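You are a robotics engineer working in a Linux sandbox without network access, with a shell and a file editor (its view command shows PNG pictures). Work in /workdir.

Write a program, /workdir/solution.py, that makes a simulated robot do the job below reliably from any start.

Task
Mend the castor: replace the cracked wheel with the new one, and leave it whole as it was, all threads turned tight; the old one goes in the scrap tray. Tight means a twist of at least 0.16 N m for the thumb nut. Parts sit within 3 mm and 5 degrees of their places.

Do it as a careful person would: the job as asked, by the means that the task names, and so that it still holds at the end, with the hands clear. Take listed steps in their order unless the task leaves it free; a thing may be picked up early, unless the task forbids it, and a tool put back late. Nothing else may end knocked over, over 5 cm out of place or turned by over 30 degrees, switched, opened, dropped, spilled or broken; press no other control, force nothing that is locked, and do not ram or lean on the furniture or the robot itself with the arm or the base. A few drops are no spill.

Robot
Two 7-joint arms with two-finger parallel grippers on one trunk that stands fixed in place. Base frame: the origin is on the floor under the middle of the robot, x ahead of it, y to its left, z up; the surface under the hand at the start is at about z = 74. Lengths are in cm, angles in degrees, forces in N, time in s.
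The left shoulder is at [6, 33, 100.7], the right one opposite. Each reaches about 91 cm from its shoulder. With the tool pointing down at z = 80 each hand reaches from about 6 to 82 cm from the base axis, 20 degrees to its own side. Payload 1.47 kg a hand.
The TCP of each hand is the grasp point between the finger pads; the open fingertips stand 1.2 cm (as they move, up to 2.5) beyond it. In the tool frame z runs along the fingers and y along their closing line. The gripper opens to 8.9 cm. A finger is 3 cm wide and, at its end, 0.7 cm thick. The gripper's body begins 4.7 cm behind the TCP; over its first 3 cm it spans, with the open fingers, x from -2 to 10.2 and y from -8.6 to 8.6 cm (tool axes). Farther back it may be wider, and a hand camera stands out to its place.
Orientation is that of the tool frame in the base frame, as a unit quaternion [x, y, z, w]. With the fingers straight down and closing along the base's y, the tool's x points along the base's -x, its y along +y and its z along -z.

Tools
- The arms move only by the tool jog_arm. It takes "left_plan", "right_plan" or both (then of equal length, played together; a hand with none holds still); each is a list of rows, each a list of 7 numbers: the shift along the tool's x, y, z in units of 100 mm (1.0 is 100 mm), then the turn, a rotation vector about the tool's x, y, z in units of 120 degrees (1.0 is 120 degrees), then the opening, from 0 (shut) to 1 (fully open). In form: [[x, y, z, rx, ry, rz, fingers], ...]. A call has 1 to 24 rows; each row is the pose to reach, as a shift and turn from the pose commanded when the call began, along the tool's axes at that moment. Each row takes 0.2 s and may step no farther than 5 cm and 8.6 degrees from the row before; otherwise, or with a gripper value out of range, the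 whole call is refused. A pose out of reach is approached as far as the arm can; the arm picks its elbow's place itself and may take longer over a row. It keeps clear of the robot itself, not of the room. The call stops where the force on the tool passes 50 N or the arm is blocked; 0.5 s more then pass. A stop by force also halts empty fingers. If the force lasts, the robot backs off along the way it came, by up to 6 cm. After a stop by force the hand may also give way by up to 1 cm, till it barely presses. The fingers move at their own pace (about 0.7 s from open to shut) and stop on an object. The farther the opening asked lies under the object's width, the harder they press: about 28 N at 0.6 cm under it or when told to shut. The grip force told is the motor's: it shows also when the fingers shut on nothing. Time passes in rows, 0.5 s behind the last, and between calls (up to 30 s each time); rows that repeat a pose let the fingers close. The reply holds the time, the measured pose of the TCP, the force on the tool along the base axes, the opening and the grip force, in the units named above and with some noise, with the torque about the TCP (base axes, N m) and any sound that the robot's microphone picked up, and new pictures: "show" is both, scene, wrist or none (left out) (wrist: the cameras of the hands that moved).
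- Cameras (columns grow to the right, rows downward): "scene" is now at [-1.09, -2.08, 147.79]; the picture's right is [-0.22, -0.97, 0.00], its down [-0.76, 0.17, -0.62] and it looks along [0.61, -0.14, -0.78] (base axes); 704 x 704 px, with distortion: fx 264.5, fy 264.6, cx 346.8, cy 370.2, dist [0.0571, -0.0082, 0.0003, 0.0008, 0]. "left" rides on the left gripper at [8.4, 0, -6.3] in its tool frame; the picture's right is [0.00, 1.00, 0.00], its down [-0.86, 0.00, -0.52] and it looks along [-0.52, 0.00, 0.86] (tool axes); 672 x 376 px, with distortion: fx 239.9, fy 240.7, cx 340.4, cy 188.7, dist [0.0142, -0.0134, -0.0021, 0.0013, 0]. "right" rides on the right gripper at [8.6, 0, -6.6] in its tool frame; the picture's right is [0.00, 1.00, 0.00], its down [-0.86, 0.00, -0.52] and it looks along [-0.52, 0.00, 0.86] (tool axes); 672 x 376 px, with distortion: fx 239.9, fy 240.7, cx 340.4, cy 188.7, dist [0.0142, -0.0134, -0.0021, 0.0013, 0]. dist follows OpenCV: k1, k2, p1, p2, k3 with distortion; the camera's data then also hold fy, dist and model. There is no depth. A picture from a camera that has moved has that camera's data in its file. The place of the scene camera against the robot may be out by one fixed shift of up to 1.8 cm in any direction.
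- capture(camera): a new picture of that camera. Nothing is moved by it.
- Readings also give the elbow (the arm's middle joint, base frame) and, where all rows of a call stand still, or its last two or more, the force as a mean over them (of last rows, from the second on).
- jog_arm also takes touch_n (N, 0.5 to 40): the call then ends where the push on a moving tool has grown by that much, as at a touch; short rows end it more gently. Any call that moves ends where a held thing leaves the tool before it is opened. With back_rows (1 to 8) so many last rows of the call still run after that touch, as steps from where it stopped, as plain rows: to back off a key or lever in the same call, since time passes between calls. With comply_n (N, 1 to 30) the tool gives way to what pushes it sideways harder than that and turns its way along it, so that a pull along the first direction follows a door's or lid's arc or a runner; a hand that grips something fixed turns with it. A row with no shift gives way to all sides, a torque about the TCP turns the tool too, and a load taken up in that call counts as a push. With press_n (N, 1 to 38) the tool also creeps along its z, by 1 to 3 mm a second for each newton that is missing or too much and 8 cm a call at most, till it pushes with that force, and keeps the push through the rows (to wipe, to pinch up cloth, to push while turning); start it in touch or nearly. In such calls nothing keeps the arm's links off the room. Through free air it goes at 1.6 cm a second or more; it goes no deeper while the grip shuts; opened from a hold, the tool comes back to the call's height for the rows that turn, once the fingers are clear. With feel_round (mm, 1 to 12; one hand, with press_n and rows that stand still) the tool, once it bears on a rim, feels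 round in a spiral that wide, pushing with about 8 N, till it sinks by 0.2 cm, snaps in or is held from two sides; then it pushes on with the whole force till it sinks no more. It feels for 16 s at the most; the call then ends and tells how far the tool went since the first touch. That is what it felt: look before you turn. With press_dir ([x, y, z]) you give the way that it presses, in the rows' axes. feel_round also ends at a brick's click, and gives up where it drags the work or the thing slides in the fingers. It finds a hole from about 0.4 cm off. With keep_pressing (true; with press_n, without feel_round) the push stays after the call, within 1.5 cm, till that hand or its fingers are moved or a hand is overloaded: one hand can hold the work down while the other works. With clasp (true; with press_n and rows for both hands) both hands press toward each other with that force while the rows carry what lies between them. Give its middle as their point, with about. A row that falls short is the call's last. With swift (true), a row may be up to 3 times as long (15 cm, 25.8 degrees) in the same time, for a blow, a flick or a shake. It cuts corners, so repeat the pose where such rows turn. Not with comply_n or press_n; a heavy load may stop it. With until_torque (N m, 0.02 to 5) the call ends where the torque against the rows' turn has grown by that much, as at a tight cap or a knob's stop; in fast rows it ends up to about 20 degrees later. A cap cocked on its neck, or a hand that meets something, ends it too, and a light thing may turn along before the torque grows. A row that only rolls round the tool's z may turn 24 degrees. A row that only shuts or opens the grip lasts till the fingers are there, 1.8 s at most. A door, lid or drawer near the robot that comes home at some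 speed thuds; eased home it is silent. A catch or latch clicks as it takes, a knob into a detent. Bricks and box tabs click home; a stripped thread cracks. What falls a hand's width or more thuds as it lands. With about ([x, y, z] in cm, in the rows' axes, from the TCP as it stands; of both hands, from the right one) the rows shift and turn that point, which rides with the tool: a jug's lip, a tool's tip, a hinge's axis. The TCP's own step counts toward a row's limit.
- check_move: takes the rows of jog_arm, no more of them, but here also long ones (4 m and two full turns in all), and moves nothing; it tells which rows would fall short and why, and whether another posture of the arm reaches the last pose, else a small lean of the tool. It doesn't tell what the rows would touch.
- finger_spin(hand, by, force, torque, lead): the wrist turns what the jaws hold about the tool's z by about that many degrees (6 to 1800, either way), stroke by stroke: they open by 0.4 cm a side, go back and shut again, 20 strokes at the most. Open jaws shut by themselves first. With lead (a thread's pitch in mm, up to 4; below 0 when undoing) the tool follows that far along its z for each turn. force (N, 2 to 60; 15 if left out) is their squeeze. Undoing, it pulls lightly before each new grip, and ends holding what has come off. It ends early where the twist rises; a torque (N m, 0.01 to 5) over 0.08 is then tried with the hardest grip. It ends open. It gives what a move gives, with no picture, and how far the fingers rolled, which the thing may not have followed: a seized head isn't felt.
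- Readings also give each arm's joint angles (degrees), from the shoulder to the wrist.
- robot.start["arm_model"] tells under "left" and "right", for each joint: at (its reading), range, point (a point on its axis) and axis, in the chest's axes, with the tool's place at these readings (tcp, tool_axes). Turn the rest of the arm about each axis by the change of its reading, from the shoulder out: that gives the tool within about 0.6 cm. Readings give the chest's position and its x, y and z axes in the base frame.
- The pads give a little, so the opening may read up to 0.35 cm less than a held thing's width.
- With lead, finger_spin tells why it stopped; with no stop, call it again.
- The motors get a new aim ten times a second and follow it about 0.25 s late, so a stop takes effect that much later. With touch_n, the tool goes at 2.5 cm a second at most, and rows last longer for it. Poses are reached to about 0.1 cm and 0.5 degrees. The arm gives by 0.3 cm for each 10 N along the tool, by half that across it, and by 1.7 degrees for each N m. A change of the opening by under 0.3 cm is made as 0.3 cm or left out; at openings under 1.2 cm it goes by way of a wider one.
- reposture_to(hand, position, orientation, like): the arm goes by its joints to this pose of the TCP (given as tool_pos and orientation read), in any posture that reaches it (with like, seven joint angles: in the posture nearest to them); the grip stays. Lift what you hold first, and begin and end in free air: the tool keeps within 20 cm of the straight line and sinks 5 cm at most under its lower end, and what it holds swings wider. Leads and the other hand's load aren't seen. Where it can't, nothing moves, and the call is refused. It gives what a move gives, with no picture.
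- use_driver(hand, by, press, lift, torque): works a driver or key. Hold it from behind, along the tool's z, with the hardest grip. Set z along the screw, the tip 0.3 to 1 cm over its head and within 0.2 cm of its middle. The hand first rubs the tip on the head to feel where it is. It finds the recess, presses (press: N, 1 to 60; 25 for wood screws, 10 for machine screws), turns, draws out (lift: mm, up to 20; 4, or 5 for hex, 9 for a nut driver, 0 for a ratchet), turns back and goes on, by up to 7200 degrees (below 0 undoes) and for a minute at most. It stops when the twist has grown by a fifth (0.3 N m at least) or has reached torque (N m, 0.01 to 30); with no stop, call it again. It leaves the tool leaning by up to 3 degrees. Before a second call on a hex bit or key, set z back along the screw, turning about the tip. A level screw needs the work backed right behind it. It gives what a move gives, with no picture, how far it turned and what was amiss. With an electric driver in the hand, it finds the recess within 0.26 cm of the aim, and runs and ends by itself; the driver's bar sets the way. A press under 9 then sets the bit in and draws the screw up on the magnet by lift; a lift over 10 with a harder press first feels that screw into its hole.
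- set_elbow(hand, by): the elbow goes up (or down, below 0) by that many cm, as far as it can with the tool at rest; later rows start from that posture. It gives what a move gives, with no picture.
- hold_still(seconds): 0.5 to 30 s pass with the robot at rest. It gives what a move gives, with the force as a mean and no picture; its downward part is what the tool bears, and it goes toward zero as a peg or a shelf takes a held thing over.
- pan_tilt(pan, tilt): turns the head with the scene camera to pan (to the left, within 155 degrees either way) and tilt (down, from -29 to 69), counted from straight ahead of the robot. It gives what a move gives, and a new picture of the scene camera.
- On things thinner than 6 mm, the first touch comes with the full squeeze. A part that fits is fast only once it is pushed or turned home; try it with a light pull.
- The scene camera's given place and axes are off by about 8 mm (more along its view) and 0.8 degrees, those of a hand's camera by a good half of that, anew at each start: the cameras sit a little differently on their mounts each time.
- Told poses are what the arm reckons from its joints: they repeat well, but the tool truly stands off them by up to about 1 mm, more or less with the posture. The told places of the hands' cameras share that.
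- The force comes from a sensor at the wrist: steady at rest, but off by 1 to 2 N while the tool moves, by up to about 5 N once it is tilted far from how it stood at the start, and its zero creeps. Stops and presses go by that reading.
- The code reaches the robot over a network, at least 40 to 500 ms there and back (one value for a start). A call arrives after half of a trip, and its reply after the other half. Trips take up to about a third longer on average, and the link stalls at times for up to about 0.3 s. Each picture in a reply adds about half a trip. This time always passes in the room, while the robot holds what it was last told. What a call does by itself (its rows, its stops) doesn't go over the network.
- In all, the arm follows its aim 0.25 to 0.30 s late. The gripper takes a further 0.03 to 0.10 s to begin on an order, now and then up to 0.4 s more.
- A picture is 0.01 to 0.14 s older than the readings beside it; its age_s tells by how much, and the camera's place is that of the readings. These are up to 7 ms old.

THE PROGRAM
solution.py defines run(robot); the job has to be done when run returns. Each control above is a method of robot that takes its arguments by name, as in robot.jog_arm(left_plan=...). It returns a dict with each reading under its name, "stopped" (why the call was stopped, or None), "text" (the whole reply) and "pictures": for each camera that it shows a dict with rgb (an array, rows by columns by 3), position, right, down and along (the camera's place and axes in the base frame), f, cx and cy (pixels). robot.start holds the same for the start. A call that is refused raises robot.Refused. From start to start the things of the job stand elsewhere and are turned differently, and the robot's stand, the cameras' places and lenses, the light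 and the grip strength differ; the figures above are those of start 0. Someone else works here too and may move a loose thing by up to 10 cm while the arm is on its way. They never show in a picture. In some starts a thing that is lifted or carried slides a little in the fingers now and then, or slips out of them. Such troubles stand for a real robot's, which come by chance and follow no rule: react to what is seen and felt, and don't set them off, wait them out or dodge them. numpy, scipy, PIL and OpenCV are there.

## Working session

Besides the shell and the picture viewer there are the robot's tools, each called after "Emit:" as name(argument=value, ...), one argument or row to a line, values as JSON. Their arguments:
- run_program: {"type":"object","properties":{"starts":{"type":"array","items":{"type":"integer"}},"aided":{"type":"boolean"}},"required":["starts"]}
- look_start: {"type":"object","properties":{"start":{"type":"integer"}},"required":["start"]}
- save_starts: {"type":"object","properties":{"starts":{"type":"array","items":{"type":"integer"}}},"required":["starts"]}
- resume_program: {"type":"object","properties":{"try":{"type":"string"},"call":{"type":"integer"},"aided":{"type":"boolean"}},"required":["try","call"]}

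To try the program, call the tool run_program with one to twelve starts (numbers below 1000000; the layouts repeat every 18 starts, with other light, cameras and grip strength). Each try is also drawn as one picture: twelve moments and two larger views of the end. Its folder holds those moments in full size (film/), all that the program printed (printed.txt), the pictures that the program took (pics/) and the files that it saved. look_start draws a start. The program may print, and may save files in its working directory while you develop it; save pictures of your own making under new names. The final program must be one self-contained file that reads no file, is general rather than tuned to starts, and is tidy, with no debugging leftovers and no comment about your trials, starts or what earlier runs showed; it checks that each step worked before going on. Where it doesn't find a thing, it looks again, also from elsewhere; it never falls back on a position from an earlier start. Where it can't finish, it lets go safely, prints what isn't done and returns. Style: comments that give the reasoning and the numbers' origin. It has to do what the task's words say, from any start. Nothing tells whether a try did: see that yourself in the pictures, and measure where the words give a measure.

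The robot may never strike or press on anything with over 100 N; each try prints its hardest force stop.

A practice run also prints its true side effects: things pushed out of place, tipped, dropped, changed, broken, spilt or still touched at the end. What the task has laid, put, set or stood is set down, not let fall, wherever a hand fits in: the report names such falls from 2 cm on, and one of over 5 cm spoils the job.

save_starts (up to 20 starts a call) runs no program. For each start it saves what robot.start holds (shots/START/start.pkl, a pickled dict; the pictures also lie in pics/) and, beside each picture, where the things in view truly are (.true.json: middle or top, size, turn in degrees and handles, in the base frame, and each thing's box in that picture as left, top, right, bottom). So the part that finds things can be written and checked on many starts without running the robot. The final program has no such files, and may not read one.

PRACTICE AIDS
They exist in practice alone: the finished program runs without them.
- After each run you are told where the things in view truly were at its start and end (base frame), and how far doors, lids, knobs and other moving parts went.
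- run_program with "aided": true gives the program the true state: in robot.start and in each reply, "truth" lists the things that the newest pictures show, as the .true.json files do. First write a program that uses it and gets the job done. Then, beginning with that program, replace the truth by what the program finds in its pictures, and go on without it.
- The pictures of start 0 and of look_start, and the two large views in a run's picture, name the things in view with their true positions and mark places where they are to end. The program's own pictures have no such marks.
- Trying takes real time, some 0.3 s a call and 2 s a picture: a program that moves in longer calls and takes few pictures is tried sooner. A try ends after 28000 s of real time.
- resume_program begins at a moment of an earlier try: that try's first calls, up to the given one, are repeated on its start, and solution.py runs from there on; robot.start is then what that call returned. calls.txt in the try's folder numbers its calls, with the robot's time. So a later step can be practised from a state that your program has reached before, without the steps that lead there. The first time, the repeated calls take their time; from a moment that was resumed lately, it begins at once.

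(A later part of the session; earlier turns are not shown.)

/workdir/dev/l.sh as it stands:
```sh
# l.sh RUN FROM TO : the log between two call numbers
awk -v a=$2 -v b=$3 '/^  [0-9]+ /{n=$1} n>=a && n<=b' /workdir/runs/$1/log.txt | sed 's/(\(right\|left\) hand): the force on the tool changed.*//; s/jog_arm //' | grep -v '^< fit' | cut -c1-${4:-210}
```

```bash
cd /workdir; cat dev/p1_vision.py
```

```text
"""Mend the castor: strip the axle, scrap the cracked wheel, and build it up again.

From the bottom up the axle carries a spacer (which stays), the wheel, a brass
collar, a blue thumb nut and a red push-on cap, as the leaflet shows.  Every part
is found by fitting its outline to the pictures of the hand cameras, which are
first calibrated on the work itself.  Lengths are in cm, angles in degrees.
"""
from contextlib import suppress
from dataclasses import dataclass
from itertools import product

import cv2
import numpy as np
from scipy.ndimage import gaussian_filter1d, map_coordinates
from scipy.optimize import least_squares
from scipy.spatial.transform import Rotation

UP = np.array([0.0, 0.0, 1.0])
TABLE = 74.0  # The task's rough figure; a touch on the cap replaces it.


class Snag(Exception):
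    """A step didn't work out; the state is looked at afresh and the step redone."""


class Lost(Exception):
    """A part can't be found anywhere, so the job can't be finished."""


def unit(v):
    return np.asarray(v, float) / np.linalg.norm(v)


def turn(axis, degrees):
    return Rotation.from_rotvec(unit(axis) * degrees, degrees=True)


def heading(v):
    return np.degrees(np.arctan2(v[1], v[0]))


def apart(a, b):
    """The distance of two points seen from above."""
    return float(np.hypot(a[0] - b[0], a[1] - b[1]))


def at_height(point, z):
    return np.array([point[0], point[1], z], float)


@dataclass
class Pose:
    """A thing's middle and its rotation; the thing's own z is its axis."""
    at: np.ndarray
    rot: Rotation = Rotation.identity()

    @property
    def axis(self):
        return self.rot.apply(UP)

    @property
    def tilt(self):
        return float(np.degrees(np.arccos(np.clip(self.axis[2], -1, 1))))

    def place(self, points):
        return points @ self.rot.as_matrix().T + self.at


# ---------------------------------------------------------------------- pictures

class View:
    """A picture, balanced so that the table is neutral grey, and its camera."""

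    def __init__(self, picture, origin=None, mount=np.zeros(6)):
        rgb = picture["rgb"].astype(np.float32)
        few = rgb[::4, ::4].reshape(-1, 3)
        high = few.max(1)
        grey = few[(few.min(1) > 0.7 * high) & (high > 50) & (high < 240)]
        self.rgb = rgb * (120 / np.median(grey, axis=0)) if len(grey) else rgb
        self.origin = np.array(picture["position"] if origin is None else origin, float)
        self.told_axes = Rotation.from_matrix(
            np.column_stack([picture["right"], picture["down"], picture["along"]]))
        self.focal = np.array([picture["f"], picture.get("fy", picture["f"])])
        self.middle = np.array([picture["cx"], picture["cy"]])
        self.dist = np.array(picture.get("dist", np.zeros(5)), float)
        self.set_mount(mount)

    def set_mount(self, mount):
        """mount: the lens's offset from the origin, then its twist, in camera axes."""
        self.at = self.origin + self.told_axes.apply(mount[:3])
        self.axes = (self.told_axes * Rotation.from_rotvec(mount[3:], degrees=True)).as_matrix()

    def project(self, points):
        local = (points - self.at) @ self.axes
        depth = np.maximum(local[..., 2], 1e-3)
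        x, y = local[..., 0] / depth, local[..., 1] / depth
        k1, k2, p1, p2, k3 = self.dist
        r2 = np.minimum(x * x + y * y, 4.0)  # The lens model folds back beyond the corners.
        gain = 1 + r2 * (k1 + r2 * (k2 + r2 * k3))
        u = x * gain + 2 * p1 * x * y + p2 * (r2 + 2 * x * x)
        v = y * gain + 2 * p2 * x * y + p1 * (r2 + 2 * y * y)
        return np.stack([u, v], -1) * self.focal + self.middle

    def ray(self, pixel):
        seen = (np.array(pixel, float) - self.middle) / self.focal
        x, y = cv2.undistortPoints(seen.reshape(1, 1, 2), np.eye(3), self.dist)[0, 0]
        return self.axes @ unit([x, y, 1.0])

    def colours(self, pixels):
        """The colours at these pixels; NaN outside the picture."""
        where = [pixels[..., 1], pixels[..., 0]]
        return np.stack([map_coordinates(self.rgb[..., c], where, order=1, cval=np.nan)
                         for c in range(3)], -1)

    def plan(self, grid, z):
        """The picture as seen from straight above, for things at height z."""
        return self.colours(self.project(grid.points(z)))


class Grid:
    """A rectangle of the table top, in square cells."""

    def __init__(self, low, high, cell):
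        self.cell = cell
        self.x, self.y = np.meshgrid(np.arange(low[0], high[0], cell),
                                     np.arange(low[1], high[1], cell), indexing="ij")

    def points(self, z):
        return np.dstack([self.x, self.y, np.full_like(self.x, z)])

    def away(self, point):
        return np.hypot(self.x - point[0], self.y - point[1])

    def best(self, score, z):
        cell = np.unravel_index(np.argmax(score), score.shape)
        return np.array([self.x[cell], self.y[cell], z]), float(score[cell])


def tint(strong, weak, ratio):
    """How far one channel outweighs another; from 1 on a pixel has the colour.  Ratios
    hold in the fingers' shadow too, and the added 8 keeps the grain of black out."""
    return np.log((strong + 8) / (weak + 8)) / np.log(ratio)


def red(c):
    return tint(c[..., 0], np.maximum(c[..., 2], 2 * c[..., 1] - c[..., 2]), 1.5)


def blue(c):
    return tint(c[..., 2], c[..., 0], 1.45)


def brass(c):
    return tint(c[..., 1], c[..., 2], 1.9)  # Brass has 2.3 or more, the wooden base 1.6.


def wood(c):
    return np.minimum(tint(c[..., 0], c[..., 2], 2.0), tint(c[..., 1], c[..., 2], 1.4))


def bare(c):
    """The table top, in light or in soft shadow."""
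    low, high = c.min(-1), c.max(-1)
    return (low > 0.85 * high) & (low > 65) & (high < 175)


# ------------------------------------------------------------------------ shapes

def circle(radius, z, count=40):
    angle = np.arange(count) * 2 * np.pi / count
    return np.column_stack([radius * np.cos(angle), radius * np.sin(angle), np.full(count, z)])


def find_edges(view, pixels, normals, width, suits):
    """Search up to width px along each normal for the sharpest change of colour
    that suits(colour 2 px inside, colour 2 px outside).  Gives places and hits."""
    along = np.arange(-width - 2.5, width + 2.6, 0.5)
    line = view.colours(pixels[:, None] + normals[:, None] * along[:, None])
    line = gaussian_filter1d(line, 1.0, axis=1, mode="nearest")
    change = np.linalg.norm(line[:, 5:-3] - line[:, 3:-5], axis=2)
    before, here, after = change[:, :-2], change[:, 1:-1], change[:, 2:]
    peak = (here >= before) & (here >= after) & (here > 4)
    score = np.where(peak & suits(line[:, 1:-9], line[:, 9:-1]), here, 0)
    best = np.arange(len(pixels)), score.argmax(1)
    # The top of the parabola through the peak gives a tenth of a pixel.
    bend = np.minimum(before[best] - 2 * here[best] + after[best], -1e-6)
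    shift = along[5:-5][best[1]] + 0.25 * (before[best] - after[best]) / bend
    return pixels + normals * shift[:, None], score[best] > 0


class Solid:
    """A convex thing of one colour, known by its outline."""

    def __init__(self, corners, hue):
        self.corners, self.hue = np.vstack(corners), hue

    def marks(self, view, pose, width):
        """Points of the outline (own axes), where they show, normals, and hits."""
        pixels = view.project(pose.place(self.corners))
        hull = cv2.convexHull(pixels.astype(np.float32), returnPoints=False)[:, 0]
        start, end = hull, np.roll(hull, -1)
        sides = pixels[end] - pixels[start]
        lengths = np.maximum(np.linalg.norm(sides, axis=1), 1e-9)
        run = np.cumsum(lengths)
        count = int(np.clip(run[-1] / 2, 24, 160))
        way = (np.arange(count) + 0.5) * run[-1] / count
        side = np.searchsorted(run, way)
        rest = ((run[side] - way) / lengths[side])[:, None]
        points = self.corners[start[side]] * rest + self.corners[end[side]] * (1 - rest)
        normals = sides[side][:, ::-1] * [1, -1] / lengths[side][:, None]
        seen, hit = find_edges(view, view.project(pose.place(points)), normals, width, self.edge)
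        return points, seen, normals, hit

    def edge(self, inner, outer):
        """Outside, the colour is gone; or it is black, into which the colour bleeds."""
        black = outer.max(-1) < np.minimum(40, 0.45 * inner.max(-1))
        return (self.hue(inner) > 0.7) & (black | (self.hue(outer) < np.minimum(1, self.hue(inner) - 0.4)))


class Pinched(Solid):
    """A small part between the pads.  Its flanks blend with their reflection there and
    are left out.  It lies in shadow, which sets the red cap off from the red tray."""

    def marks(self, view, pose, width):
        marks = super().marks(view, pose, width)
        return [column[np.abs(marks[2][:, 0]) < 0.7] for column in marks]

    def edge(self, inner, outer):
        before_tray = (self.hue is red) & (red(inner) > 1) & (outer[..., 0] > 1.6 * inner[..., 0])
        return super().edge(inner, outer) | before_tray


class Wheel:
    """A wheel, known by the circle where tyre and black rim meet, and by the steel
    bearing in its black hub.  The figures are from calibrated close-ups."""
    RIM, BEARING, TOP = 6.03, 1.33, 1.88

    def __init__(self, bearing=True):
        self.circles = [(circle(self.RIM, self.TOP, 120), self.tyre_edge)]
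        if bearing:
            self.circles.append((circle(self.BEARING, self.TOP, 40), self.bearing_edge))

    @staticmethod
    def tyre_edge(inner, outer):
        return ((outer[..., 0] > 1.8 * inner[..., 0] + 10) & (inner.max(-1) < 85)
                & (outer[..., 0] > 0.9 * outer[..., 2]) & (outer[..., 1] > 0.7 * outer[..., 0]))

    @staticmethod
    def bearing_edge(inner, outer):
        return inner.min(-1) > 1.3 * outer.max(-1) + 3

    def marks(self, view, pose, width):
        found = []
        for points, suits in self.circles:
            pixels = view.project(pose.place(points))
            ahead = np.roll(pixels, -1, 0) - np.roll(pixels, 1, 0)
            normals = ahead[:, ::-1] * [1, -1] / (np.linalg.norm(ahead, axis=1)[:, None] + 1e-9)
            normals *= np.sign(((pixels - pixels.mean(0)) * normals).sum())
            seen, hit = find_edges(view, pixels, normals, width, suits)
            found.append((points, seen, normals, hit))
        return [np.concatenate(column) for column in zip(*found)]


def fit(views, model, start, spread, widths=(10, 5, 2.5, 2)):
    """Adjust the numbers x, from start, till the shapes that model(x) lists as
    (shape, pose) lie on their edges in all views.  spread tells how far off each
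    number may be at the start.  Gives x and the share of the outlines that agree
    to about a pixel."""
    start = np.array(start, float)

    def misses(x, marks):
        poses = [pose for _, pose in model(x)]
        return np.concatenate([
            ((view.project(poses[k].place(points[hit])) - seen[hit]) * normals[hit]).sum(1)
            for view, k, (points, seen, normals, hit) in marks])

    def costs(x, marks, scale):
        """Stray edges count for little (Cauchy's loss); what was known counts in full."""
        miss = misses(x, marks) / scale
        return np.append(np.sign(miss) * scale * np.sqrt(np.log1p(miss ** 2)), (x - start) / spread)

    x = start
    for width in widths:
        marks = [(view, k, shape.marks(view, pose, width))
                 for k, (shape, pose) in enumerate(model(x)) for view in views]
        x = least_squares(costs, x, args=(marks, max(0.5, width / 4)), max_nfev=15).x
    total = sum(len(mark[0]) for _, _, mark in marks)
    return x, float(np.exp(-0.5 * misses(x, marks) ** 2).sum() / total)


def fit_pose(views, shape, guess, shift, lean, widths=(10, 5, 2.5, 2)):
    """Fit one thing near a guess; shift (x, y, z) and lean tell what is uncertain."""
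    def pose(x):
        return Pose(guess.at + x[:3], Rotation.from_rotvec([*x[3:], 0], degrees=True) * guess.rot)

    x, share = fit(views, lambda x: [(shape, pose(x))], np.zeros(5), [*shift, lean, lean], widths)
    return pose(x), share


@dataclass(eq=False)
class Part:
    name: str
    shape: object
    width: float   # Where the fingers take it.
    half: float    # Half its height.
    seat: float    # Its middle over the table when it is fitted.
    radius: float  # Its size on the table.
    tips: float    # The fingertips' place along its axis, from its middle.

    @property
    def held_shape(self):
        return Pinched(self.shape.corners, self.shape.hue) if isinstance(self.shape, Solid) else self.shape

    @property
    def lies(self):
        """The ways in which a small part may come to rest."""
        sides = [turn(UP, yaw) * turn([0, 1, 0], 90) for yaw in range(0, 360 if self is CAP else 180, 45)]
        return [Rotation.identity(), *sides] + [turn([0, 1, 0], 180)] * (self is CAP)


# Sizes are measured in close-ups and by touch.  Small parts are taken with the tips
# 1.5 mm over their underside; wheels by the hub, 1.5 mm over the spokes.
CAP = Part("cap", Solid([circle(1.04, -0.9), circle(1.04, 0.57), circle(0.84, 0.75),
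                         circle(0.42, 0.88)], red), 2.07, 0.9, 12.5, 1.05, -0.75)
NUT = Part("thumb nut", Solid([circle(1.84, -0.67), circle(1.84, 0.67)], blue),
           3.6, 0.7, 10.4, 1.85, -0.55)
COLLAR = Part("collar", Solid([circle(1.4, -0.55), circle(1.4, 0.55)], brass),
              2.8, 0.55, 9.15, 1.4, -0.4)
OLD = Part("cracked wheel", Wheel(), 3.6, 1.9, 6.7, 8.0, 0.8)
NEW = Part("new wheel", Wheel(), 3.6, 1.9, 6.7, 8.0, 0.8)
COVERED_WHEEL = Wheel(bearing=False)
AXLE_TOP = 12.6  # Over the table.
PITCH = 1.5      # mm; the nut rises by this much for each turn.


def slab(half, first, last, z):
    """Points all over a level rectangle."""
    return np.array(list(product(np.linspace(first, last, 16), np.linspace(-half, half, 7), [z])))


# The castor's stand, with x from the axle along the fork: its wooden board, and all tops.
BOARD = slab(3.8, -3.8, 16.7, 1.8)
STAND = np.vstack([BOARD, slab(1.8, -1.8, 10, 3.6), slab(2.2, 10, 15.2, 6.3),
                   *(circle(0.5, z, 4) for z in np.linspace(4.6, AXLE_TOP, 9))])


def rounded_square(half, z, corner=1.2):
    arc = circle(corner, z, 16)
    arc[:, :2] += np.sign(arc[:, :2].round(6)) * (half - corner)
    return arc


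TRAY_HALF, TRAY_RIM, TRAY_FLOOR = 10.25, 3.0, 0.4
TRAY = Solid([rounded_square(TRAY_HALF, TRAY_RIM), rounded_square(TRAY_HALF - 0.3, 0.0)], red)


# ------------------------------------------------------------ rough search for things

RING_CONTRAST = 0.3  # The right wheel scores 0.5 or more, anything else under 0.25.


def spot_wheel(view, grid, z, part):
    """The best match for a ring of this wheel's tyre round a dark rim, topped at z."""
    plan = np.nan_to_num(view.plan(grid, z)).astype(np.float32)
    light = np.log(plan[..., 0] + 20)
    warmth = (plan[..., 0] - plan[..., 2]) / (plan[..., 0] + 20)

    def round_about(layer, radius):
        return np.array([cv2.warpAffine(layer, np.array([[1, 0, -y], [0, 1, -x]]), layer.shape[::-1],
                                        borderMode=cv2.BORDER_REPLICATE)
                         for x, y, _ in circle(radius / grid.cell, 0, 16)])

    # The lower quartile round the ring forgives a finger in the way, but not a mere arc.
    contrast = np.quantile(round_about(light, 6.6) - round_about(light, 5.4), 0.25, axis=0)
    tan = np.median(round_about(warmth, 6.7), axis=0) > 0.15
    return grid.best(np.where(tan == (part is OLD), contrast, 0), z - part.half)


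def spot_stand(views, foot):
    """The stand's turn about the axle's foot that puts the rim of its board on most wood
    and least bare table."""
    rim = BOARD[abs(BOARD[:, 1]) > 2.5] * [1, 0.9, 1]

    def votes(pose):
        colours = np.vstack([view.colours(view.project(pose.place(rim))) for view in views])
        return np.sum(wood(colours) > 1) - np.sum(bare(colours))

    return max((Pose(foot, turn(UP, yaw)) for yaw in range(0, 360, 2)), key=votes)


def spot_tray(view, grid, table):
    """The square of the tray's size that covers most red and least bare table."""
    plan = view.plan(grid, table + TRAY_RIM)
    votes = (red(plan) > 1).astype(np.float32) - bare(plan)
    size = int(3 * TRAY_HALF / grid.cell) | 1
    found = []
    for yaw in range(0, 90, 6):
        corners = turn(UP, yaw).apply(rounded_square(TRAY_HALF, 0))[:, 1::-1] / grid.cell + size // 2
        mask = cv2.fillConvexPoly(np.zeros((size, size), np.float32), corners.round().astype(np.int32), 1)
        score = cv2.filter2D(votes, -1, mask / mask.sum(), borderType=cv2.BORDER_CONSTANT)
        middle, share = grid.best(score, table)
        found.append((Pose(middle, turn(UP, yaw)), share))
    return max(found, key=lambda pair: pair[1])


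def fit_tray(views, guess, widths):
    def pose(x):
        return Pose(guess.at + [x[0], x[1], 0], turn(UP, x[2]) * guess.rot)

    x, share = fit(views, lambda x: [(TRAY, pose(x))], np.zeros(3), [3, 3, 10], widths)
    return pose(x), share


def spot_blobs(view, part):
    """Patches of a small part's colour, each as a ray and the distance at which the
    part would look that large."""
    mask = (part.shape.hue(view.rgb) > 1).astype(np.uint8)
    mask = cv2.morphologyEx(mask, cv2.MORPH_OPEN, np.ones((2, 2)))
    area = 2.2 * part.radius * (part.radius + part.half)  # Its outline, seen aslant.
    blobs = []
    for contour in cv2.findContours(mask, cv2.RETR_EXTERNAL, cv2.CHAIN_APPROX_NONE)[0]:
        hull = cv2.convexHull(contour)
        moments = cv2.moments(hull)
        if moments["m00"] >= 4:
            ray = view.ray(np.array([moments["m10"], moments["m01"]]) / moments["m00"] - 0.5)
            pixels = moments["m00"] + cv2.arcLength(hull, True) / 2
            slant = ray @ view.axes[:, 2]
            blobs.append((ray, view.focal[0] * np.sqrt(area / (pixels * slant ** 3))))
    return blobs


def cross_blobs(views, part):
    """The points where such rays of two views meet, at about the right distance."""
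    a, b = views
    points = []
    for (ray_a, size_a), (ray_b, size_b) in product(spot_blobs(a, part), spot_blobs(b, part)):
        ranges = np.linalg.lstsq(np.column_stack([ray_a, -ray_b]), b.at - a.at, rcond=None)[0]
        ends = np.array([a.at + ranges[0] * ray_a, b.at + ranges[1] * ray_b])
        if np.linalg.norm(ends[0] - ends[1]) < 0.8 and all(abs(ranges / [size_a, size_b] - 1) < 0.45):
            points.append(ends.mean(0))
    return points
```

```bash
cd /workdir; for s in 20 21 22 23 24 25 26 27; do echo "== $s"; grep -n -E 'DROP|SNAG' runs/018_start$s/log.txt | cut -c1-150 | head -24; done
```

```text
== 20
127:DROP thumb nut 1 4.7
129:!! 66 t=318.3 SNAG in put_down: the thumb nut has left the fingers
225:DROP collar 1 3.8
227:!! 111 t=404.6 SNAG in put_down: the collar has left the fingers
359:!! 171 t=519.5 SNAG in pick: the collar has left the fingers
485:DROP new wheel -1 7.6
487:!! 229 t=633.7 SNAG in thread_on: the new wheel has left the fingers
558:!! 259 t=685.8 SNAG in thread_on: the new wheel sits badly in the fingers
798:!! 367 t=881.9 SNAG in pick: the thumb nut has left the fingers
== 21
167:DROP collar 1 9.4
169:!! 87 t=362.3 SNAG in put_down: the collar has left the fingers
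358:!! 171 t=521.9 SNAG in pick: the new wheel has left the fingers
565:DROP collar -1 0.3
567:!! 263 t=696.6 SNAG in thread_on: the collar has left the fingers
890:DROP thumb nut -1 9.4
892:!! 417 t=985.1 SNAG in thread_on: the thumb nut has left the fingers
1008:!! 473 t=1501.8 SNAG in screw_down: the nut isn't tight down on the collar
1050:!! 497 t=1923.7 SNAG in screw_down: the nut isn't tight down on the collar
1090:!! 519 t=2381.6 SNAG in screw_down: the nut isn't tight down on the collar
== 22
127:DROP thumb nut 1 3.3
129:!! 66 t=318.5 SNAG in put_down: the thumb nut has left the fingers
179:!! 92 t=368.0 SNAG in put_down: the collar has left the fingers
361:!! 173 t=531.5 SNAG in pick: the cracked wheel has left the fingers
522:DROP new wheel -1 3.2
524:!! 244 t=670.4 SNAG in thread_on: the new wheel has left the fingers
805:!! 377 t=1312.8 SNAG in screw_down: the nut isn't tight down on the collar
900:DROP cap -1 4.1
902:!! 427 t=1715.1 SNAG in thread_on: the cap has left the fingers
== 23
127:DROP thumb nut 1 1.3
129:!! 65 t=323.9 SNAG in put_down: the thumb nut has left the fingers
356:!! 168 t=530.3 SNAG in reach_for: the fingers met something on their way to the new wheel
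582:!! 272 t=725.1 SNAG in pick: the thumb nut has left the fingers
646:DROP thumb nut -1 4.7
648:!! 303 t=781.4 SNAG in thread_on: the thumb nut has left the fingers
815:!! 384 t=1334.8 SNAG in screw_down: the nut isn't tight down on the collar
914:DROP cap -1 2.3
916:!! 437 t=1796.8 SNAG in thread_on: the cap has left the fingers
1323:!! 680 t=2266.8 SNAG in reach_for: the fingers met something on their way to the cap
1370:!! 702 t=2314.7 SNAG in reach_for: the fingers met something on their way to the cap
1421:!! 727 t=2370.9 SNAG in pick: the fingers shut to 0.0 cm, not on the cap
1470:!! 751 t=2424.1 SNAG in reach_for: the fingers met something on their way to the cap
1517:!! 773 t=2472.2 SNAG in reach_for: the fingers met something on their way to the cap
1564:!! 795 t=2520.3 SNAG in reach_for: the fingers met something on their way to the cap
1611:!! 817 t=2568.0 SNAG in reach_for: the fingers met something on their way to the cap
1659:!! 840 t=2617.2 SNAG in reach_for: the fingers met something on their way to the cap
1705:!! 861 t=2665.3 SNAG in reach_for: the fingers met something on their way to the cap
1754:!! 885 t=2718.1 SNAG in reach_for: the fingers met something on their way to the cap
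1802:!! 908 t=2769.3 SNAG in reach_for: the fingers met something on their way to the cap
1849:!! 930 t=2816.1 SNAG in reach_for: the fingers met something on their way to the cap
1898:!! 954 t=2869.6 SNAG in reach_for: the fingers met something on their way to the cap
1948:!! 979 t=2926.7 SNAG in reach_for: the fingers met something on their way to the cap
1994:!! 1000 t=2974.2 SNAG in reach_for: the fingers met something on their way to the cap
== 24
167:DROP collar 1 1.3
169:!! 88 t=359.9 SNAG in put_down: the collar has left the fingers
287:DROP cracked wheel 1 10.8
289:!! 140 t=458.6 SNAG in put_down: the cracked wheel has left the fingers
671:!! 311 t=768.3 SNAG in reach_for: the fingers met something on their way to the thumb nut
719:!! 332 t=811.6 SNAG in reach_for: the fingers met something on their way to the thumb nut
779:DROP thumb nut -1 4.3
781:!! 360 t=866.5 SNAG in thread_on: the thumb nut has left the fingers
978:!! 484 t=1076.9 SNAG in find: the thumb nut must have fallen through the wheel's spokes
== 25
213:DROP cracked wheel 1 0.3
215:!! 110 t=392.6 SNAG in put_down: the cracked wheel has left the fingers
329:!! 154 t=478.9 SNAG in reach_for: the fingers met something on their way to the cracked wheel
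491:!! 226 t=601.5 SNAG in pick: the new wheel has left the fingers
547:!! 249 t=640.4 SNAG in pick: the new wheel has left the fingers
690:DROP collar -1 3.5
692:!! 313 t=749.1 SNAG in thread_on: the collar has left the fingers
800:!! 372 t=841.8 SNAG in thread_on: the collar sits badly in the fingers
829:!! 386 t=867.6 SNAG in step: the left hand didn't get to [ 54.  50. 106.]
840:!! 391 t=875.2 SNAG in locate: the left hand didn't get to [43. 20. 93.]
847:!! 395 t=879.1 SNAG in step: the left hand didn't get to [ 54.  50. 106.]
854:!! 399 t=882.9 SNAG in step: the left hand didn't get to [ 54.  50. 106.]
861:!! 403 t=886.7 SNAG in step: the left hand didn't get to [ 54.  50. 106.]
868:!! 407 t=890.4 SNAG in step: the left hand didn't get to [ 54.  50. 106.]
875:!! 411 t=894.1 SNAG in step: the left hand didn't get to [ 54.  50. 106.]
882:!! 415 t=897.8 SNAG in step: the left hand didn't get to [ 54.  50. 106.]
889:!! 419 t=901.5 SNAG in step: the left hand didn't get to [ 54.  50. 106.]
896:!! 423 t=905.2 SNAG in step: the left hand didn't get to [ 54.  50. 106.]
903:!! 427 t=909.1 SNAG in step: the left hand didn't get to [ 54.  50. 106.]
910:!! 431 t=912.8 SNAG in step: the left hand didn't get to [ 54.  50. 106.]
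917:!! 435 t=916.5 SNAG in step: the left hand didn't get to [ 54.  50. 106.]
924:!! 439 t=920.2 SNAG in step: the left hand didn't get to [ 54.  50. 106.]
931:!! 443 t=923.9 SNAG in step: the left hand didn't get to [ 54.  50. 106.]
938:!! 447 t=927.7 SNAG in step: the left hand didn't get to [ 54.  50. 106.]
== 26
168:DROP collar 1 8.7
170:!! 89 t=394.6 SNAG in put_down: the collar has left the fingers
685:DROP thumb nut -1 2.0
687:!! 337 t=921.2 SNAG in thread_on: the thumb nut has left the fingers
1099:!! 539 t=1768.0 SNAG in screw_down: the nut isn't tight down on the collar
1139:!! 561 t=2213.1 SNAG in screw_down: the nut isn't tight down on the collar
1179:!! 583 t=2671.2 SNAG in screw_down: the nut isn't tight down on the collar
1273:DROP cap -1 2.3
1275:!! 632 t=3134.2 SNAG in thread_on: the cap has left the fingers
1486:!! 741 t=3387.5 SNAG in put_down: the cap has left the fingers
1767:!! 876 t=4081.7 SNAG in screw_down: the nut isn't tight down on the collar
1807:!! 898 t=4553.6 SNAG in screw_down: the nut isn't tight down on the collar
1847:!! 920 t=5027.6 SNAG in screw_down: the nut isn't tight down on the collar
1944:!! 970 t=5467.9 SNAG in thread_on: the cap has left the fingers
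1999:!! 996 t=5525.1 SNAG in pick: the fingers shut to 0.0 cm, not on the cap
2050:!! 1019 t=5582.7 SNAG in pick: the fingers shut to 0.0 cm, not on the cap
2119:!! 1051 t=5658.5 SNAG in thread_on: the cap sits badly in the fingers
== 27
127:DROP thumb nut 1 4.8
129:!! 66 t=334.0 SNAG in put_down: the thumb nut has left the fingers
270:!! 151 t=526.4 SNAG in find: the thumb nut must have fallen through the wheel's spokes
344:DROP cracked wheel 1 8.1
346:!! 187 t=615.2 SNAG in put_down: the cracked wheel has left the fingers
515:!! 286 t=824.6 SNAG in find: the thumb nut is nowhere to be seen
```

```bash
cd /workdir; sh dev/l.sh 018_start22 340 400 260 | grep -v '^      T'
```

```text
  340 853.1 l {'touch_n': 4} p[36.96, 13.94, 84.53] F[0.2, 0.5, -0.1] w5.4 g0.1 J[11, -9, 21, 148, 5, 40, -94] 
  341 856.4 l {'touch_n': 4} p[36.96, 13.92, 79.0] F[0.2, 0.1, -0.2] w5.4 g0.1 J[10, 0, 22, 151, 0, 29, -90] 
  342 859.2 l {'touch_n': 3.0} p[36.99, 13.98, 76.56] F[-0.1, 0.3, -0.2] w5.4 g0.0 J[10, 5, 21, 151, -5, 24, -86] 
< reach_for = [-0.0, -0.0, 14.0]
  343 861.1 l  p[36.99, 13.98, 76.56] F[-0.2, 0.2, -0.2] w3.49 g27.6 J[10, 5, 21, 151, -5, 24, -86] 
  344 862.2 l {'show': 'wrist'} p[36.99, 13.98, 76.56] F[-0.2, 0.0, -0.1] w3.49 g28.2 J[10, 5, 21, 151, -5, 24, -86] 
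HOLD 344 thumb nut ok=True fresh hold [0.02, 1.92, 0.02] est Pose([36.98, 13.97, 74.64],tilt 0.1 yaw 59) err [-0.02, -0.03, -0.06] true tilt 180
  345 863.4 l  p[36.93, 13.96, 77.54] F[0.3, 0.3, 0.2] w3.49 g27.8 J[10, 3, 21, 151, -3, 26, -88] 
  346 865.6 l  p[37.02, 13.99, 90.61] F[0.2, 0.2, -0.3] w3.49 g27.5 J[8, -17, 22, 144, 8, 52, -96] 
< fetch = True
> thread_on(left)
  347 866.7 l  p[36.9, 13.94, 92.69] F[-0.1, 0.3, -0.4] w3.49 g27.8 J[9, -19, 22, 142, 8, 56, -97] 
  348 868.9 l  p[60.94, -0.21, 92.77] F[0.2, 0.2, 0.2] w3.49 g27.9 J[17, 38, 22, 72, -14, 72, -83] 
  349 870.2 l  p[60.94, -0.16, 92.68] F[-0.1, 0.4, -0.7] w3.49 g28.1 J[17, 38, 22, 72, -14, 72, -83] 
  350 871.3 l {'show': 'wrist'} p[60.94, -0.15, 92.67] F[-0.2, 0.3, -0.7] w3.49 g28.8 J[17, 38, 22, 72, -14, 72, -83] 
HOLD 350 thumb nut ok=True  hold [0.02, 1.93, -0.25] est Pose([60.93, -0.17, 90.74],tilt 0.3 yaw 59) err [0.03, -0.07, -0.06] true tilt 180
  351 873.2 l  p[60.97, 0.04, 89.76] F[-0.3, 0.4, -0.4] w3.49 g28.0 J[16, 39, 22, 76, -14, 68, -82] 
  352 874.2 l {'show': 'wrist'} p[60.97, 0.03, 89.76] F[-0.3, 0.3, -0.4] w3.49 g27.9 J[16, 39, 22, 76, -14, 68, -82] 
HOLD 352 thumb nut ok=True  hold [0.02, 1.92, -0.23] est Pose([60.95, 0.0, 87.84],tilt 0.2 yaw 59) err [-0.05, 0.0, -0.06] true tilt 179
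  353 875.8 l  p[60.96, 0.05, 89.52] F[0.0, 0.2, -0.3] w3.49 g27.8 J[16, 39, 22, 76, -14, 68, -82] 
  354 878.4 l {'touch_n': 3.0} p[61.02, 0.03, 88.57] F[0.1, 0.4, -0.1] w3.49 g28.0 J[16, 40, 21, 76, -14, 66, -82] 
  355 879.5 l {'show': 'wrist'} p[61.02, 0.02, 88.6] F[0.1, 0.4, -0.2] w3.49 g28.2 J[16, 40, 21, 76, -14, 66, -82] 
HOLD 355 thumb nut ok=True  hold [0.02, 1.92, -0.21] est Pose([61.01, -0.01, 86.68],tilt 0.3 yaw 59) err [0.01, -0.01, -0.02] true tilt 179
  356 881.3 l {'touch_n': 5} p[60.94, -0.01, 87.73] F[-0.2, 0.2, -0.2] w3.49 g28.0 J[16, 40, 21, 77, -14, 65, -82] 
  357 883.1 l {'press_n': 8} p[60.99, -0.05, 86.26] F[-0.6, 0.6, 2.4] w3.49 g27.8 J[16, 41, 21, 78, -15, 63, -82] 
  358 884.3 l  p[60.98, 0.03, 86.29] F[0.0, 0.4, 0.4] w3.49 g27.3 J[16, 41, 21, 78, -15, 63, -82] 
> let_go(left)
  359 885.8 l  p[60.99, 0.02, 86.29] F[0.1, 0.3, -0.3] w5.4 g0.0 J[16, 41, 21, 78, -15, 63, -82] 
  360 887.0 l  p[60.95, 0.0, 88.2] F[-0.3, 0.3, -0.2] w5.4 g0.1 J[16, 40, 21, 77, -14, 66, -82] 
  361 888.4 l  p[60.94, -0.04, 92.72] F[0.1, 0.3, -0.2] w5.4 g0.1 J[16, 38, 22, 72, -14, 72, -83] 
> find(thumb nut, left)
> locate(left, thumb nut, [60.96, 0.0, 84.37])
  362 890.1 l  p[60.95, 0.0, 92.72] F[-0.1, 0.1, -0.2] w8.88 g0.0 J[16, 38, 22, 72, -14, 72, -83] 
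  363 892.6 l  p[60.96, 0.05, 89.47] F[-0.2, 0.0, -0.2] w8.88 g0.1 J[10, 42, 31, 75, -22, 69, -134] 
  364 893.6 l {'show': 'wrist'} p[60.97, 0.05, 89.48] F[-0.3, 0.2, -0.3] w8.88 g0.0 J[10, 42, 31, 75, -22, 69, -134] 
< spot = ([59.87, -0.02, 85.94])
  365 896.2 l  p[59.91, -0.06, 89.41] F[-0.1, 0.4, -0.3] w8.88 g0.2 J[16, 37, 22, 79, -14, 66, -82] 
  366 897.3 l {'show': 'wrist'} p[59.91, -0.03, 89.45] F[-0.1, 0.4, -0.2] w8.88 g0.1 J[16, 37, 22, 79, -14, 66, -82] 
SEEN 366 thumb nut Pose([60.98, -0.02, 84.37],tilt 0.0 yaw 0) share 0.84 err [-0.02, -0.02, -0.03] true [61.0, 0.0, 84.4] tilt 180
< locate = Pose([60.98, -0.02, 84.37],tilt 0.0 yaw 0)
< find = left
> fasten()
> screw_down(left)
> plan_grip(left, thumb nut)
< plan_grip = Pose([60.98, -0.02, 86.27],tilt 180.0 yaw -121)
> reach_for(left, thumb nut, Pose([60.98, -0.02, 86.27],tilt 180.0 yaw -121))
  367 899.6 l  p[59.83, -0.02, 92.63] F[-0.4, 0.4, -0.4] w8.88 g0.1 J[16, 36, 22, 76, -14, 71, -82] 
  368 900.8 l  p[60.94, -0.03, 90.94] F[0.4, 0.4, 0.1] w5.4 g0.1 J[16, 39, 22, 74, -14, 70, -82] 
  369 902.9 l {'touch_n': 4} p[61.02, -0.02, 88.78] F[-0.2, 0.4, -0.3] w5.4 g0.0 J[16, 40, 21, 76, -15, 67, -82] 
  370 905.7 l {'touch_n': 3.0} p[61.01, -0.03, 86.26] F[0.1, 0.3, 0.0] w5.4 g0.1 J[16, 41, 21, 78, -15, 64, -82] 
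< reach_for = [0.0, 0.0, 4.67]
  371 968.0 finger_spin l {'by': 900, 'force': 20, 'lead': 1.5, 'torque': 0.25} p[60.91, -0.06, 86.22] F[-0.5, 0.6, -0.3] w5.21 g0.0 J[15, 41, 23, 78, -17, 64, -81] ['fingers rolled: 900.0', 'strokes: 6']
  372 1031.2 finger_spin l {'by': 900, 'force': 20, 'lead': 1.5, 'torque': 0.25} p[61.06, 0.05, 86.08] F[-0.3, 0.2, -0.2] w5.21 g0.1 J[15, 42, 23, 79, -18, 63, -81] ['fingers rolled: 900.0', 'strokes: 7']
  373 1093.6 finger_spin l {'by': 900, 'force': 20, 'lead': 1.5, 'torque': 0.25} p[61.01, -0.03, 86.13] F[-0.1, 0.3, -0.2] w5.21 g0.0 J[15, 41, 23, 79, -18, 63, -81] ['fingers rolled: 900.0', 'strokes: 7']
  374 1156.5 finger_spin l {'by': 900, 'force': 20, 'lead': 1.5, 'torque': 0.25} p[60.94, 0.02, 86.33] F[-0.1, 0.1, -0.2] w5.21 g0.1 J[15, 40, 23, 80, -18, 62, -81] ['fingers rolled: 900.0', 'strokes: 7']
  375 1219.4 finger_spin l {'by': 900, 'force': 20, 'lead': 1.5, 'torque': 0.25} p[60.86, -0.0, 86.63] F[0.3, 0.2, -0.2] w5.21 g0.0 J[15, 40, 23, 81, -19, 62, -81] ['fingers rolled: 900.0', 'strokes: 7']
  376 1282.3 finger_spin l {'by': 900, 'force': 20, 'lead': 1.5, 'torque': 0.25} p[60.94, -0.12, 87.25] F[0.2, 0.2, 0.0] w5.21 g0.1 J[15, 40, 23, 80, -19, 63, -82] ['fingers rolled: 900.0', 'strokes: 7']
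  377 1312.8 finger_spin l {'by': 900, 'force': 20, 'lead': 1.5, 'torque': 0.25} p[61.03, -0.08, 87.68] F[-0.8, 3.3, 0.5] w0.97 g28.1 J[27, 37, 6, 80, -5, 61, 11] ['fingers rolled: 260.0', 'strokes: 2', 'stopped: the grip shut on nothing']
!! 377 t=1312.8 SNAG in screw_down: the nut isn't tight down on the collar
> back_off()
  378 1314.3 l  p[61.05, -0.19, 87.67] F[-0.1, 0.1, 0.4] w2.73 g0.1 J[27, 37, 6, 80, -5, 61, 11] 
  379 1317.6 l {'touch_n': 15} p[61.05, -0.14, 92.78] F[-0.1, 0.1, 0.0] w2.73 g0.0 J[27, 35, 6, 76, -5, 68, 11] 
  380 1318.8 r  p[54.04, -49.98, 106.0] F[0.1, -0.4, 1.1] w8.88 g0.0 J[-12, 6, -8, 94, 1, 80, -90] 
> step()
  381 1322.5 l  p[53.9, 50.03, 105.7] F[0.0, -0.1, -0.1] w8.88 g0.0 J[-9, 6, -11, 96, 2, 79, -60] 
  382 1324.2 l  p[53.89, 50.02, 105.75] F[0.0, 0.1, 0.0] w8.88 g0.1 J[-10, 6, -10, 95, 1, 79, -91] 
  383 1325.2 l  p[53.99, 50.02, 105.85] F[-0.1, 0.1, 0.0] w8.88 g0.0 J[-10, 6, -10, 95, 1, 79, -91] 
  384 1326.5 l  p[53.99, 50.0, 105.84] F[0.0, 0.4, 0.0] w8.88 g0.1 J[-10, 6, -10, 95, 1, 79, -91] 
  385 1327.8 pan_tilt None 
> find(thumb nut, left)
> locate(left, thumb nut, [60.98, -0.02, 84.37])
  386 1331.6 l  p[60.94, -0.06, 92.71] F[0.1, -0.4, -0.1] w8.88 g0.1 J[19, 38, 18, 72, -11, 72, -139] 
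  387 1332.9 l  p[60.9, -0.01, 89.39] F[0.2, 0.1, -0.1] w8.88 g0.2 J[19, 39, 18, 76, -12, 67, -138] 
  388 1333.9 l {'show': 'wrist'} p[60.91, -0.02, 89.44] F[0.1, 0.1, 0.0] w8.88 g0.1 J[19, 39, 18, 76, -12, 67, -138] 
< spot = ([59.87, -0.07, 85.94])
  389 1336.5 l  p[59.87, -0.07, 89.44] F[0.0, 0.0, 0.1] w8.88 g0.1 J[26, 36, 7, 79, -5, 66, -88] 
  390 1337.5 l {'show': 'wrist'} p[59.85, -0.06, 89.44] F[0.1, -0.1, 0.0] w8.88 g0.1 J[26, 36, 7, 79, -5, 66, -88] 
SEEN 390 thumb nut Pose([60.98, -0.02, 84.35],tilt 0.0 yaw 0) share 0.81 err [-0.02, 0.08, -0.05] true [61.0, -0.1, 84.4] tilt 180
< locate = Pose([60.98, -0.02, 84.35],tilt 0.0 yaw 0)
< find = left
> fasten()
> screw_down(left)
> plan_grip(left, thumb nut)
< plan_grip = Pose([60.98, -0.02, 86.25],tilt 180.0 yaw -121)
> reach_for(left, thumb nut, Pose([60.98, -0.02, 86.25],tilt 180.0 yaw -121))
  391 1339.9 l  p[59.85, -0.02, 92.54] F[0.0, 0.1, -0.6] w8.88 g0.1 J[26, 35, 8, 76, -5, 70, -88] 
  392 1341.2 l  p[60.93, -0.08, 90.99] F[-0.3, 0.5, -0.2] w5.4 g0.0 J[26, 37, 7, 75, -5, 68, -87] 
  393 1343.3 l {'touch_n': 4} p[60.92, -0.04, 88.72] F[-0.1, -0.1, -0.1] w5.4 g0.0 J[26, 38, 7, 77, -5, 65, -87] 
  394 1346.2 l {'touch_n': 3.0} p[60.96, -0.02, 86.3] F[0.1, 0.0, -0.1] w5.4 g0.2 J[26, 39, 7, 79, -6, 62, -87] 
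< reach_for = [0.0, 0.0, 4.69]
  395 1407.9 finger_spin l {'by': 900, 'force': 20, 'lead': 1.5, 'torque': 0.25} p[61.05, 0.05, 86.23] F[0.2, 0.2, 0.2] w5.27 g0.1 J[17, 41, 20, 79, -15, 63, -82] ['fingers rolled: 900.0', 'strokes: 6']
  396 1470.0 finger_spin l {'by': 900, 'force': 20, 'lead': 1.5, 'torque': 0.25} p[60.93, 0.02, 86.33] F[0.1, 0.2, 0.0] w5.21 g0.0 J[15, 41, 23, 80, -18, 62, -80] ['fingers rolled: 900.0', 'strokes: 6']
  397 1533.0 finger_spin l {'by': 900, 'force': 20, 'lead': 1.5, 'torque': 0.25} p[60.97, -0.01, 86.61] F[-0.1, 0.3, 0.2] w5.21 g0.0 J[15, 40, 23, 80, -18, 63, -81] ['fingers rolled: 900.0', 'strokes: 7']
  398 1596.2 finger_spin l {'by': 900, 'force': 20, 'lead': 1.5, 'torque': 0.25} p[60.81, 0.02, 87.06] F[-0.1, 0.1, 0.2] w5.21 g0.1 J[15, 40, 23, 80, -18, 63, -81] ['fingers rolled: 900.0', 'strokes: 7']
  399 1650.6 finger_spin l {'by': 900, 'force': 20, 'lead': 1.5, 'torque': 0.25} p[61.07, -0.13, 87.65] F[0.8, 0.5, 1.0] w0.97 g28.2 J[26, 38, 8, 79, -6, 62, 2] ['fingers rolled: 630.0', 'strokes: 5', 'stopped: the grip shut on nothing']
  400 1662.7 finger_spin l {'by': 900, 'force': 20, 'lead': 1.5, 'torque': 0.25} p[61.06, -0.17, 87.66] F[0.2, -0.1, 0.3] w1.72 g0.0 J[24, 38, 11, 79, -8, 62, -13] ['fingers rolled: 1.0', 'strokes: 2', 'stopped: the twist at the wrist rose to the torque asked 
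> find(thumb nut, left)
> locate(left, thumb nut, [60.98, -0.02, 84.35])
```

```bash
cd /workdir; sh dev/l.sh 018_start25 366 396 260 | grep -v '^      T'
```

```text
  366 833.9 l {'show': 'wrist'} p[56.28, 23.33, 77.36] F[0.1, 0.2, 0.1] w2.96 g27.5 J[23, 21, -11, 132, 3, 13, 10] 
HOLD 366 collar ok=False fresh hold [-0.16, 1.98, -103.51] est Pose([56.64, 23.33, 75.41],tilt 88.7 yaw 175) err [0.24, 0.03, 0.11] true tilt 90
  367 834.9 l  p[55.99, 23.33, 78.37] F[0.1, 0.1, -0.6] w2.96 g28.1 J[24, 19, -12, 133, 3, 14, 11] 
  368 837.1 l  p[52.62, 23.29, 90.95] F[0.1, 0.1, -0.5] w2.96 g27.9 J[27, -3, -15, 136, -7, 33, 18] 
< fetch = True
> thread_on(left)
  369 837.9 l  p[52.55, 23.32, 92.82] F[0.0, 0.3, -0.4] w2.96 g28.1 J[27, -5, -14, 134, -7, 37, 18] 
  370 839.9 l  p[64.44, 10.49, 92.88] F[0.6, 0.6, 0.2] w2.96 g28.0 J[58, 29, -47, 131, -25, -38, 35] 
  371 841.0 l  p[64.54, 10.5, 92.79] F[0.4, 0.7, 0.3] w2.96 g27.6 J[58, 29, -47, 131, -25, -38, 36] 
  372 841.8 l {'show': 'wrist'} p[64.54, 10.5, 92.8] F[0.5, 0.9, 0.3] w2.96 g28.2 J[58, 29, -47, 131, -25, -38, 36] 
HOLD 372 collar ok=False  hold [-0.16, 1.98, -103.51] est Pose([66.07, 9.92, 91.68],tilt 43.4 yaw 159) err [0.07, -0.08, 0.18] true tilt 47
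!! 372 t=841.8 SNAG in thread_on: the collar sits badly in the fingers
> back_off()
  373 843.1 r  p[54.07, -49.98, 106.06] F[0.1, -0.2, -0.2] w8.89 g0.1 J[-10, 6, -10, 94, 1, 80, -91] 
> step()
  374 844.1 pan_tilt None 
> put_away(left)
> free_spot(collar, [49.05, 21.95, 80.6], (left, left))
< free_spot = [42.55, 19.95, 74.0]
> put_down(left, [42.55, 19.95, 74.0])
  375 846.9 l  p[41.03, 20.55, 92.86] F[0.4, 0.7, 0.4] w2.96 g28.4 J[111, 49, -110, 178, -44, -69, 55] 
  376 847.9 l  p[41.07, 20.55, 92.82] F[0.6, 0.5, 0.2] w2.96 g27.9 J[110, 49, -110, 178, -44, -69, 55] 
  377 848.8 l {'show': 'wrist'} p[41.06, 20.56, 92.81] F[0.5, 0.5, 0.2] w2.96 g27.7 J[110, 49, -110, 178, -44, -69, 55] 
HOLD 377 collar ok=False  hold [-0.16, 1.98, -103.51] est Pose([42.59, 20.0, 91.69],tilt 43.5 yaw 160) err [0.09, -0.0, 0.19] true tilt 47
  378 849.8 l  p[41.05, 20.5, 92.77] F[0.4, 0.4, 0.3] w2.96 g27.8 J[111, 49, -110, 178, -43, -68, 56] 
  379 853.4 l {'touch_n': 4} p[41.0, 20.5, 85.35] F[0.4, 0.6, 0.3] w2.96 g27.6 J[86, 54, -68, 176, -15, -85, 49] 
  380 857.0 l {'touch_n': 4} p[41.0, 20.53, 78.5] F[0.3, 0.8, 0.2] w2.96 g27.3 J[76, 69, -47, 168, 2, -94, 54] 
  381 860.0 l {'touch_n': 3.0} p[41.03, 20.57, 76.69] F[0.7, 0.4, 1.4] w2.96 g28.1 J[74, 73, -43, 165, 5, -95, 55] ["stopped in row 11 
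> let_go(left)
  382 861.2 l  p[41.02, 20.57, 76.69] F[0.4, 0.5, 0.8] w4.64 g0.2 J[74, 73, -43, 165, 5, -95, 55] 
  383 862.3 l  p[41.0, 20.57, 78.66] F[0.7, 0.5, 0.9] w4.64 g0.1 J[76, 69, -47, 168, 1, -94, 54] 
  384 863.8 l  p[41.0, 20.44, 92.84] F[0.4, 0.6, 1.0] w4.64 g0.0 J[114, 46, -112, 178, -42, -65, 52] 
< step = False
> step()
  385 866.7 l  p[53.44, 48.59, 105.52] F[0.1, 0.1, 0.0] w8.89 g0.0 J[-7, 43, -34, 44, -156, -95, 151] ['left hand out of reach, approached as far as the arm can: row 9 (row 9: joint 6 at its end (1 is at the shoulder); short by 1.6 cm and 3.0 degrees)']
  386 867.6 l  p[53.54, 48.82, 105.61] F[0.2, 0.3, 0.0] w8.89 g0.0 J[-12, 43, -20, 42, -165, -95, 156] ['left hand out of reach, approached as far as the arm can: row 1 (row 1: joint 6 at its end (1 is at the shoulder); short by 1.4 cm and 2.0 degrees)']
!! 386 t=867.6 SNAG in step: the left hand didn't get to [ 54.  50. 106.]
> back_off()
  387 868.6 l  p[53.54, 48.81, 105.61] F[0.1, 0.4, 0.1] w8.89 g0.1 J[-12, 43, -20, 42, -165, -95, 156] 
  388 869.6 r  p[54.06, -49.98, 106.06] F[-0.1, -0.3, 0.0] w8.89 g0.0 J[-10, 6, -10, 94, 1, 80, -91] 
> step()
  389 870.7 pan_tilt None 
> find(collar, left)
> locate(left, collar, [42.57, 20.02, 75.57])
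  390 873.6 l  p[45.97, 29.14, 96.64] F[0.3, 0.2, 0.1] w8.89 g0.0 J[60, 64, -104, 105, -118, -94, 175] ['left hand out of reach, approached as far as the arm can: row 7 (row 7: joint 6, 7 at its end (1 is at the shoulder); short by 3.1 cm and 6.0 degrees)']
  391 875.2 l  p[45.76, 28.95, 96.53] F[0.2, 0.2, 0.4] w8.89 g0.0 J[60, 64, -104, 106, -118, -94, 175] ['left hand out of reach, approached as far as the arm can: row 1 (row 1: joint 6, 7 at its end (1 is at the shoulder); short by 3.2 cm and 6.0 degrees)']
!! 391 t=875.2 SNAG in locate: the left hand didn't get to [43. 20. 93.]
> back_off()
  392 876.3 l  p[45.75, 28.95, 96.53] F[0.4, 0.5, 0.3] w8.89 g0.0 J[60, 64, -104, 106, -118, -94, 175] 
  393 877.3 r  p[54.07, -49.98, 106.06] F[0.0, -0.2, 0.0] w8.89 g0.0 J[-10, 6, -10, 94, 1, 80, -91] 
> step()
  394 878.1 l  p[45.76, 29.15, 96.63] F[0.1, 0.2, 0.1] w8.89 g0.0 J[60, 64, -104, 106, -118, -94, 176] ['left hand out of reach, approached as far as the arm can: row 1 (row 1: joint 6, 7 at its end (1 is at the shoulder); short by 2.3 cm and 8.0 degrees)']
  395 879.1 l  p[45.74, 29.35, 96.64] F[0.0, 0.0, 0.2] w8.89 g0.1 J[60, 64, -104, 106, -118, -94, 176] ['left hand out of reach, approached as far as the arm can: row 1 (row 1: joint 6, 7 at its end (1 is at the shoulder); short by 2.3 cm and 8.0 degrees)']
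!! 395 t=879.1 SNAG in step: the left hand didn't get to [ 54.  50. 106.]
> back_off()
  396 880.2 l  p[45.74, 29.35, 96.64] F[0.1, 0.1, 0.1] w8.89 g0.0 J[60, 64, -104, 106, -118, -94, 176] 
```

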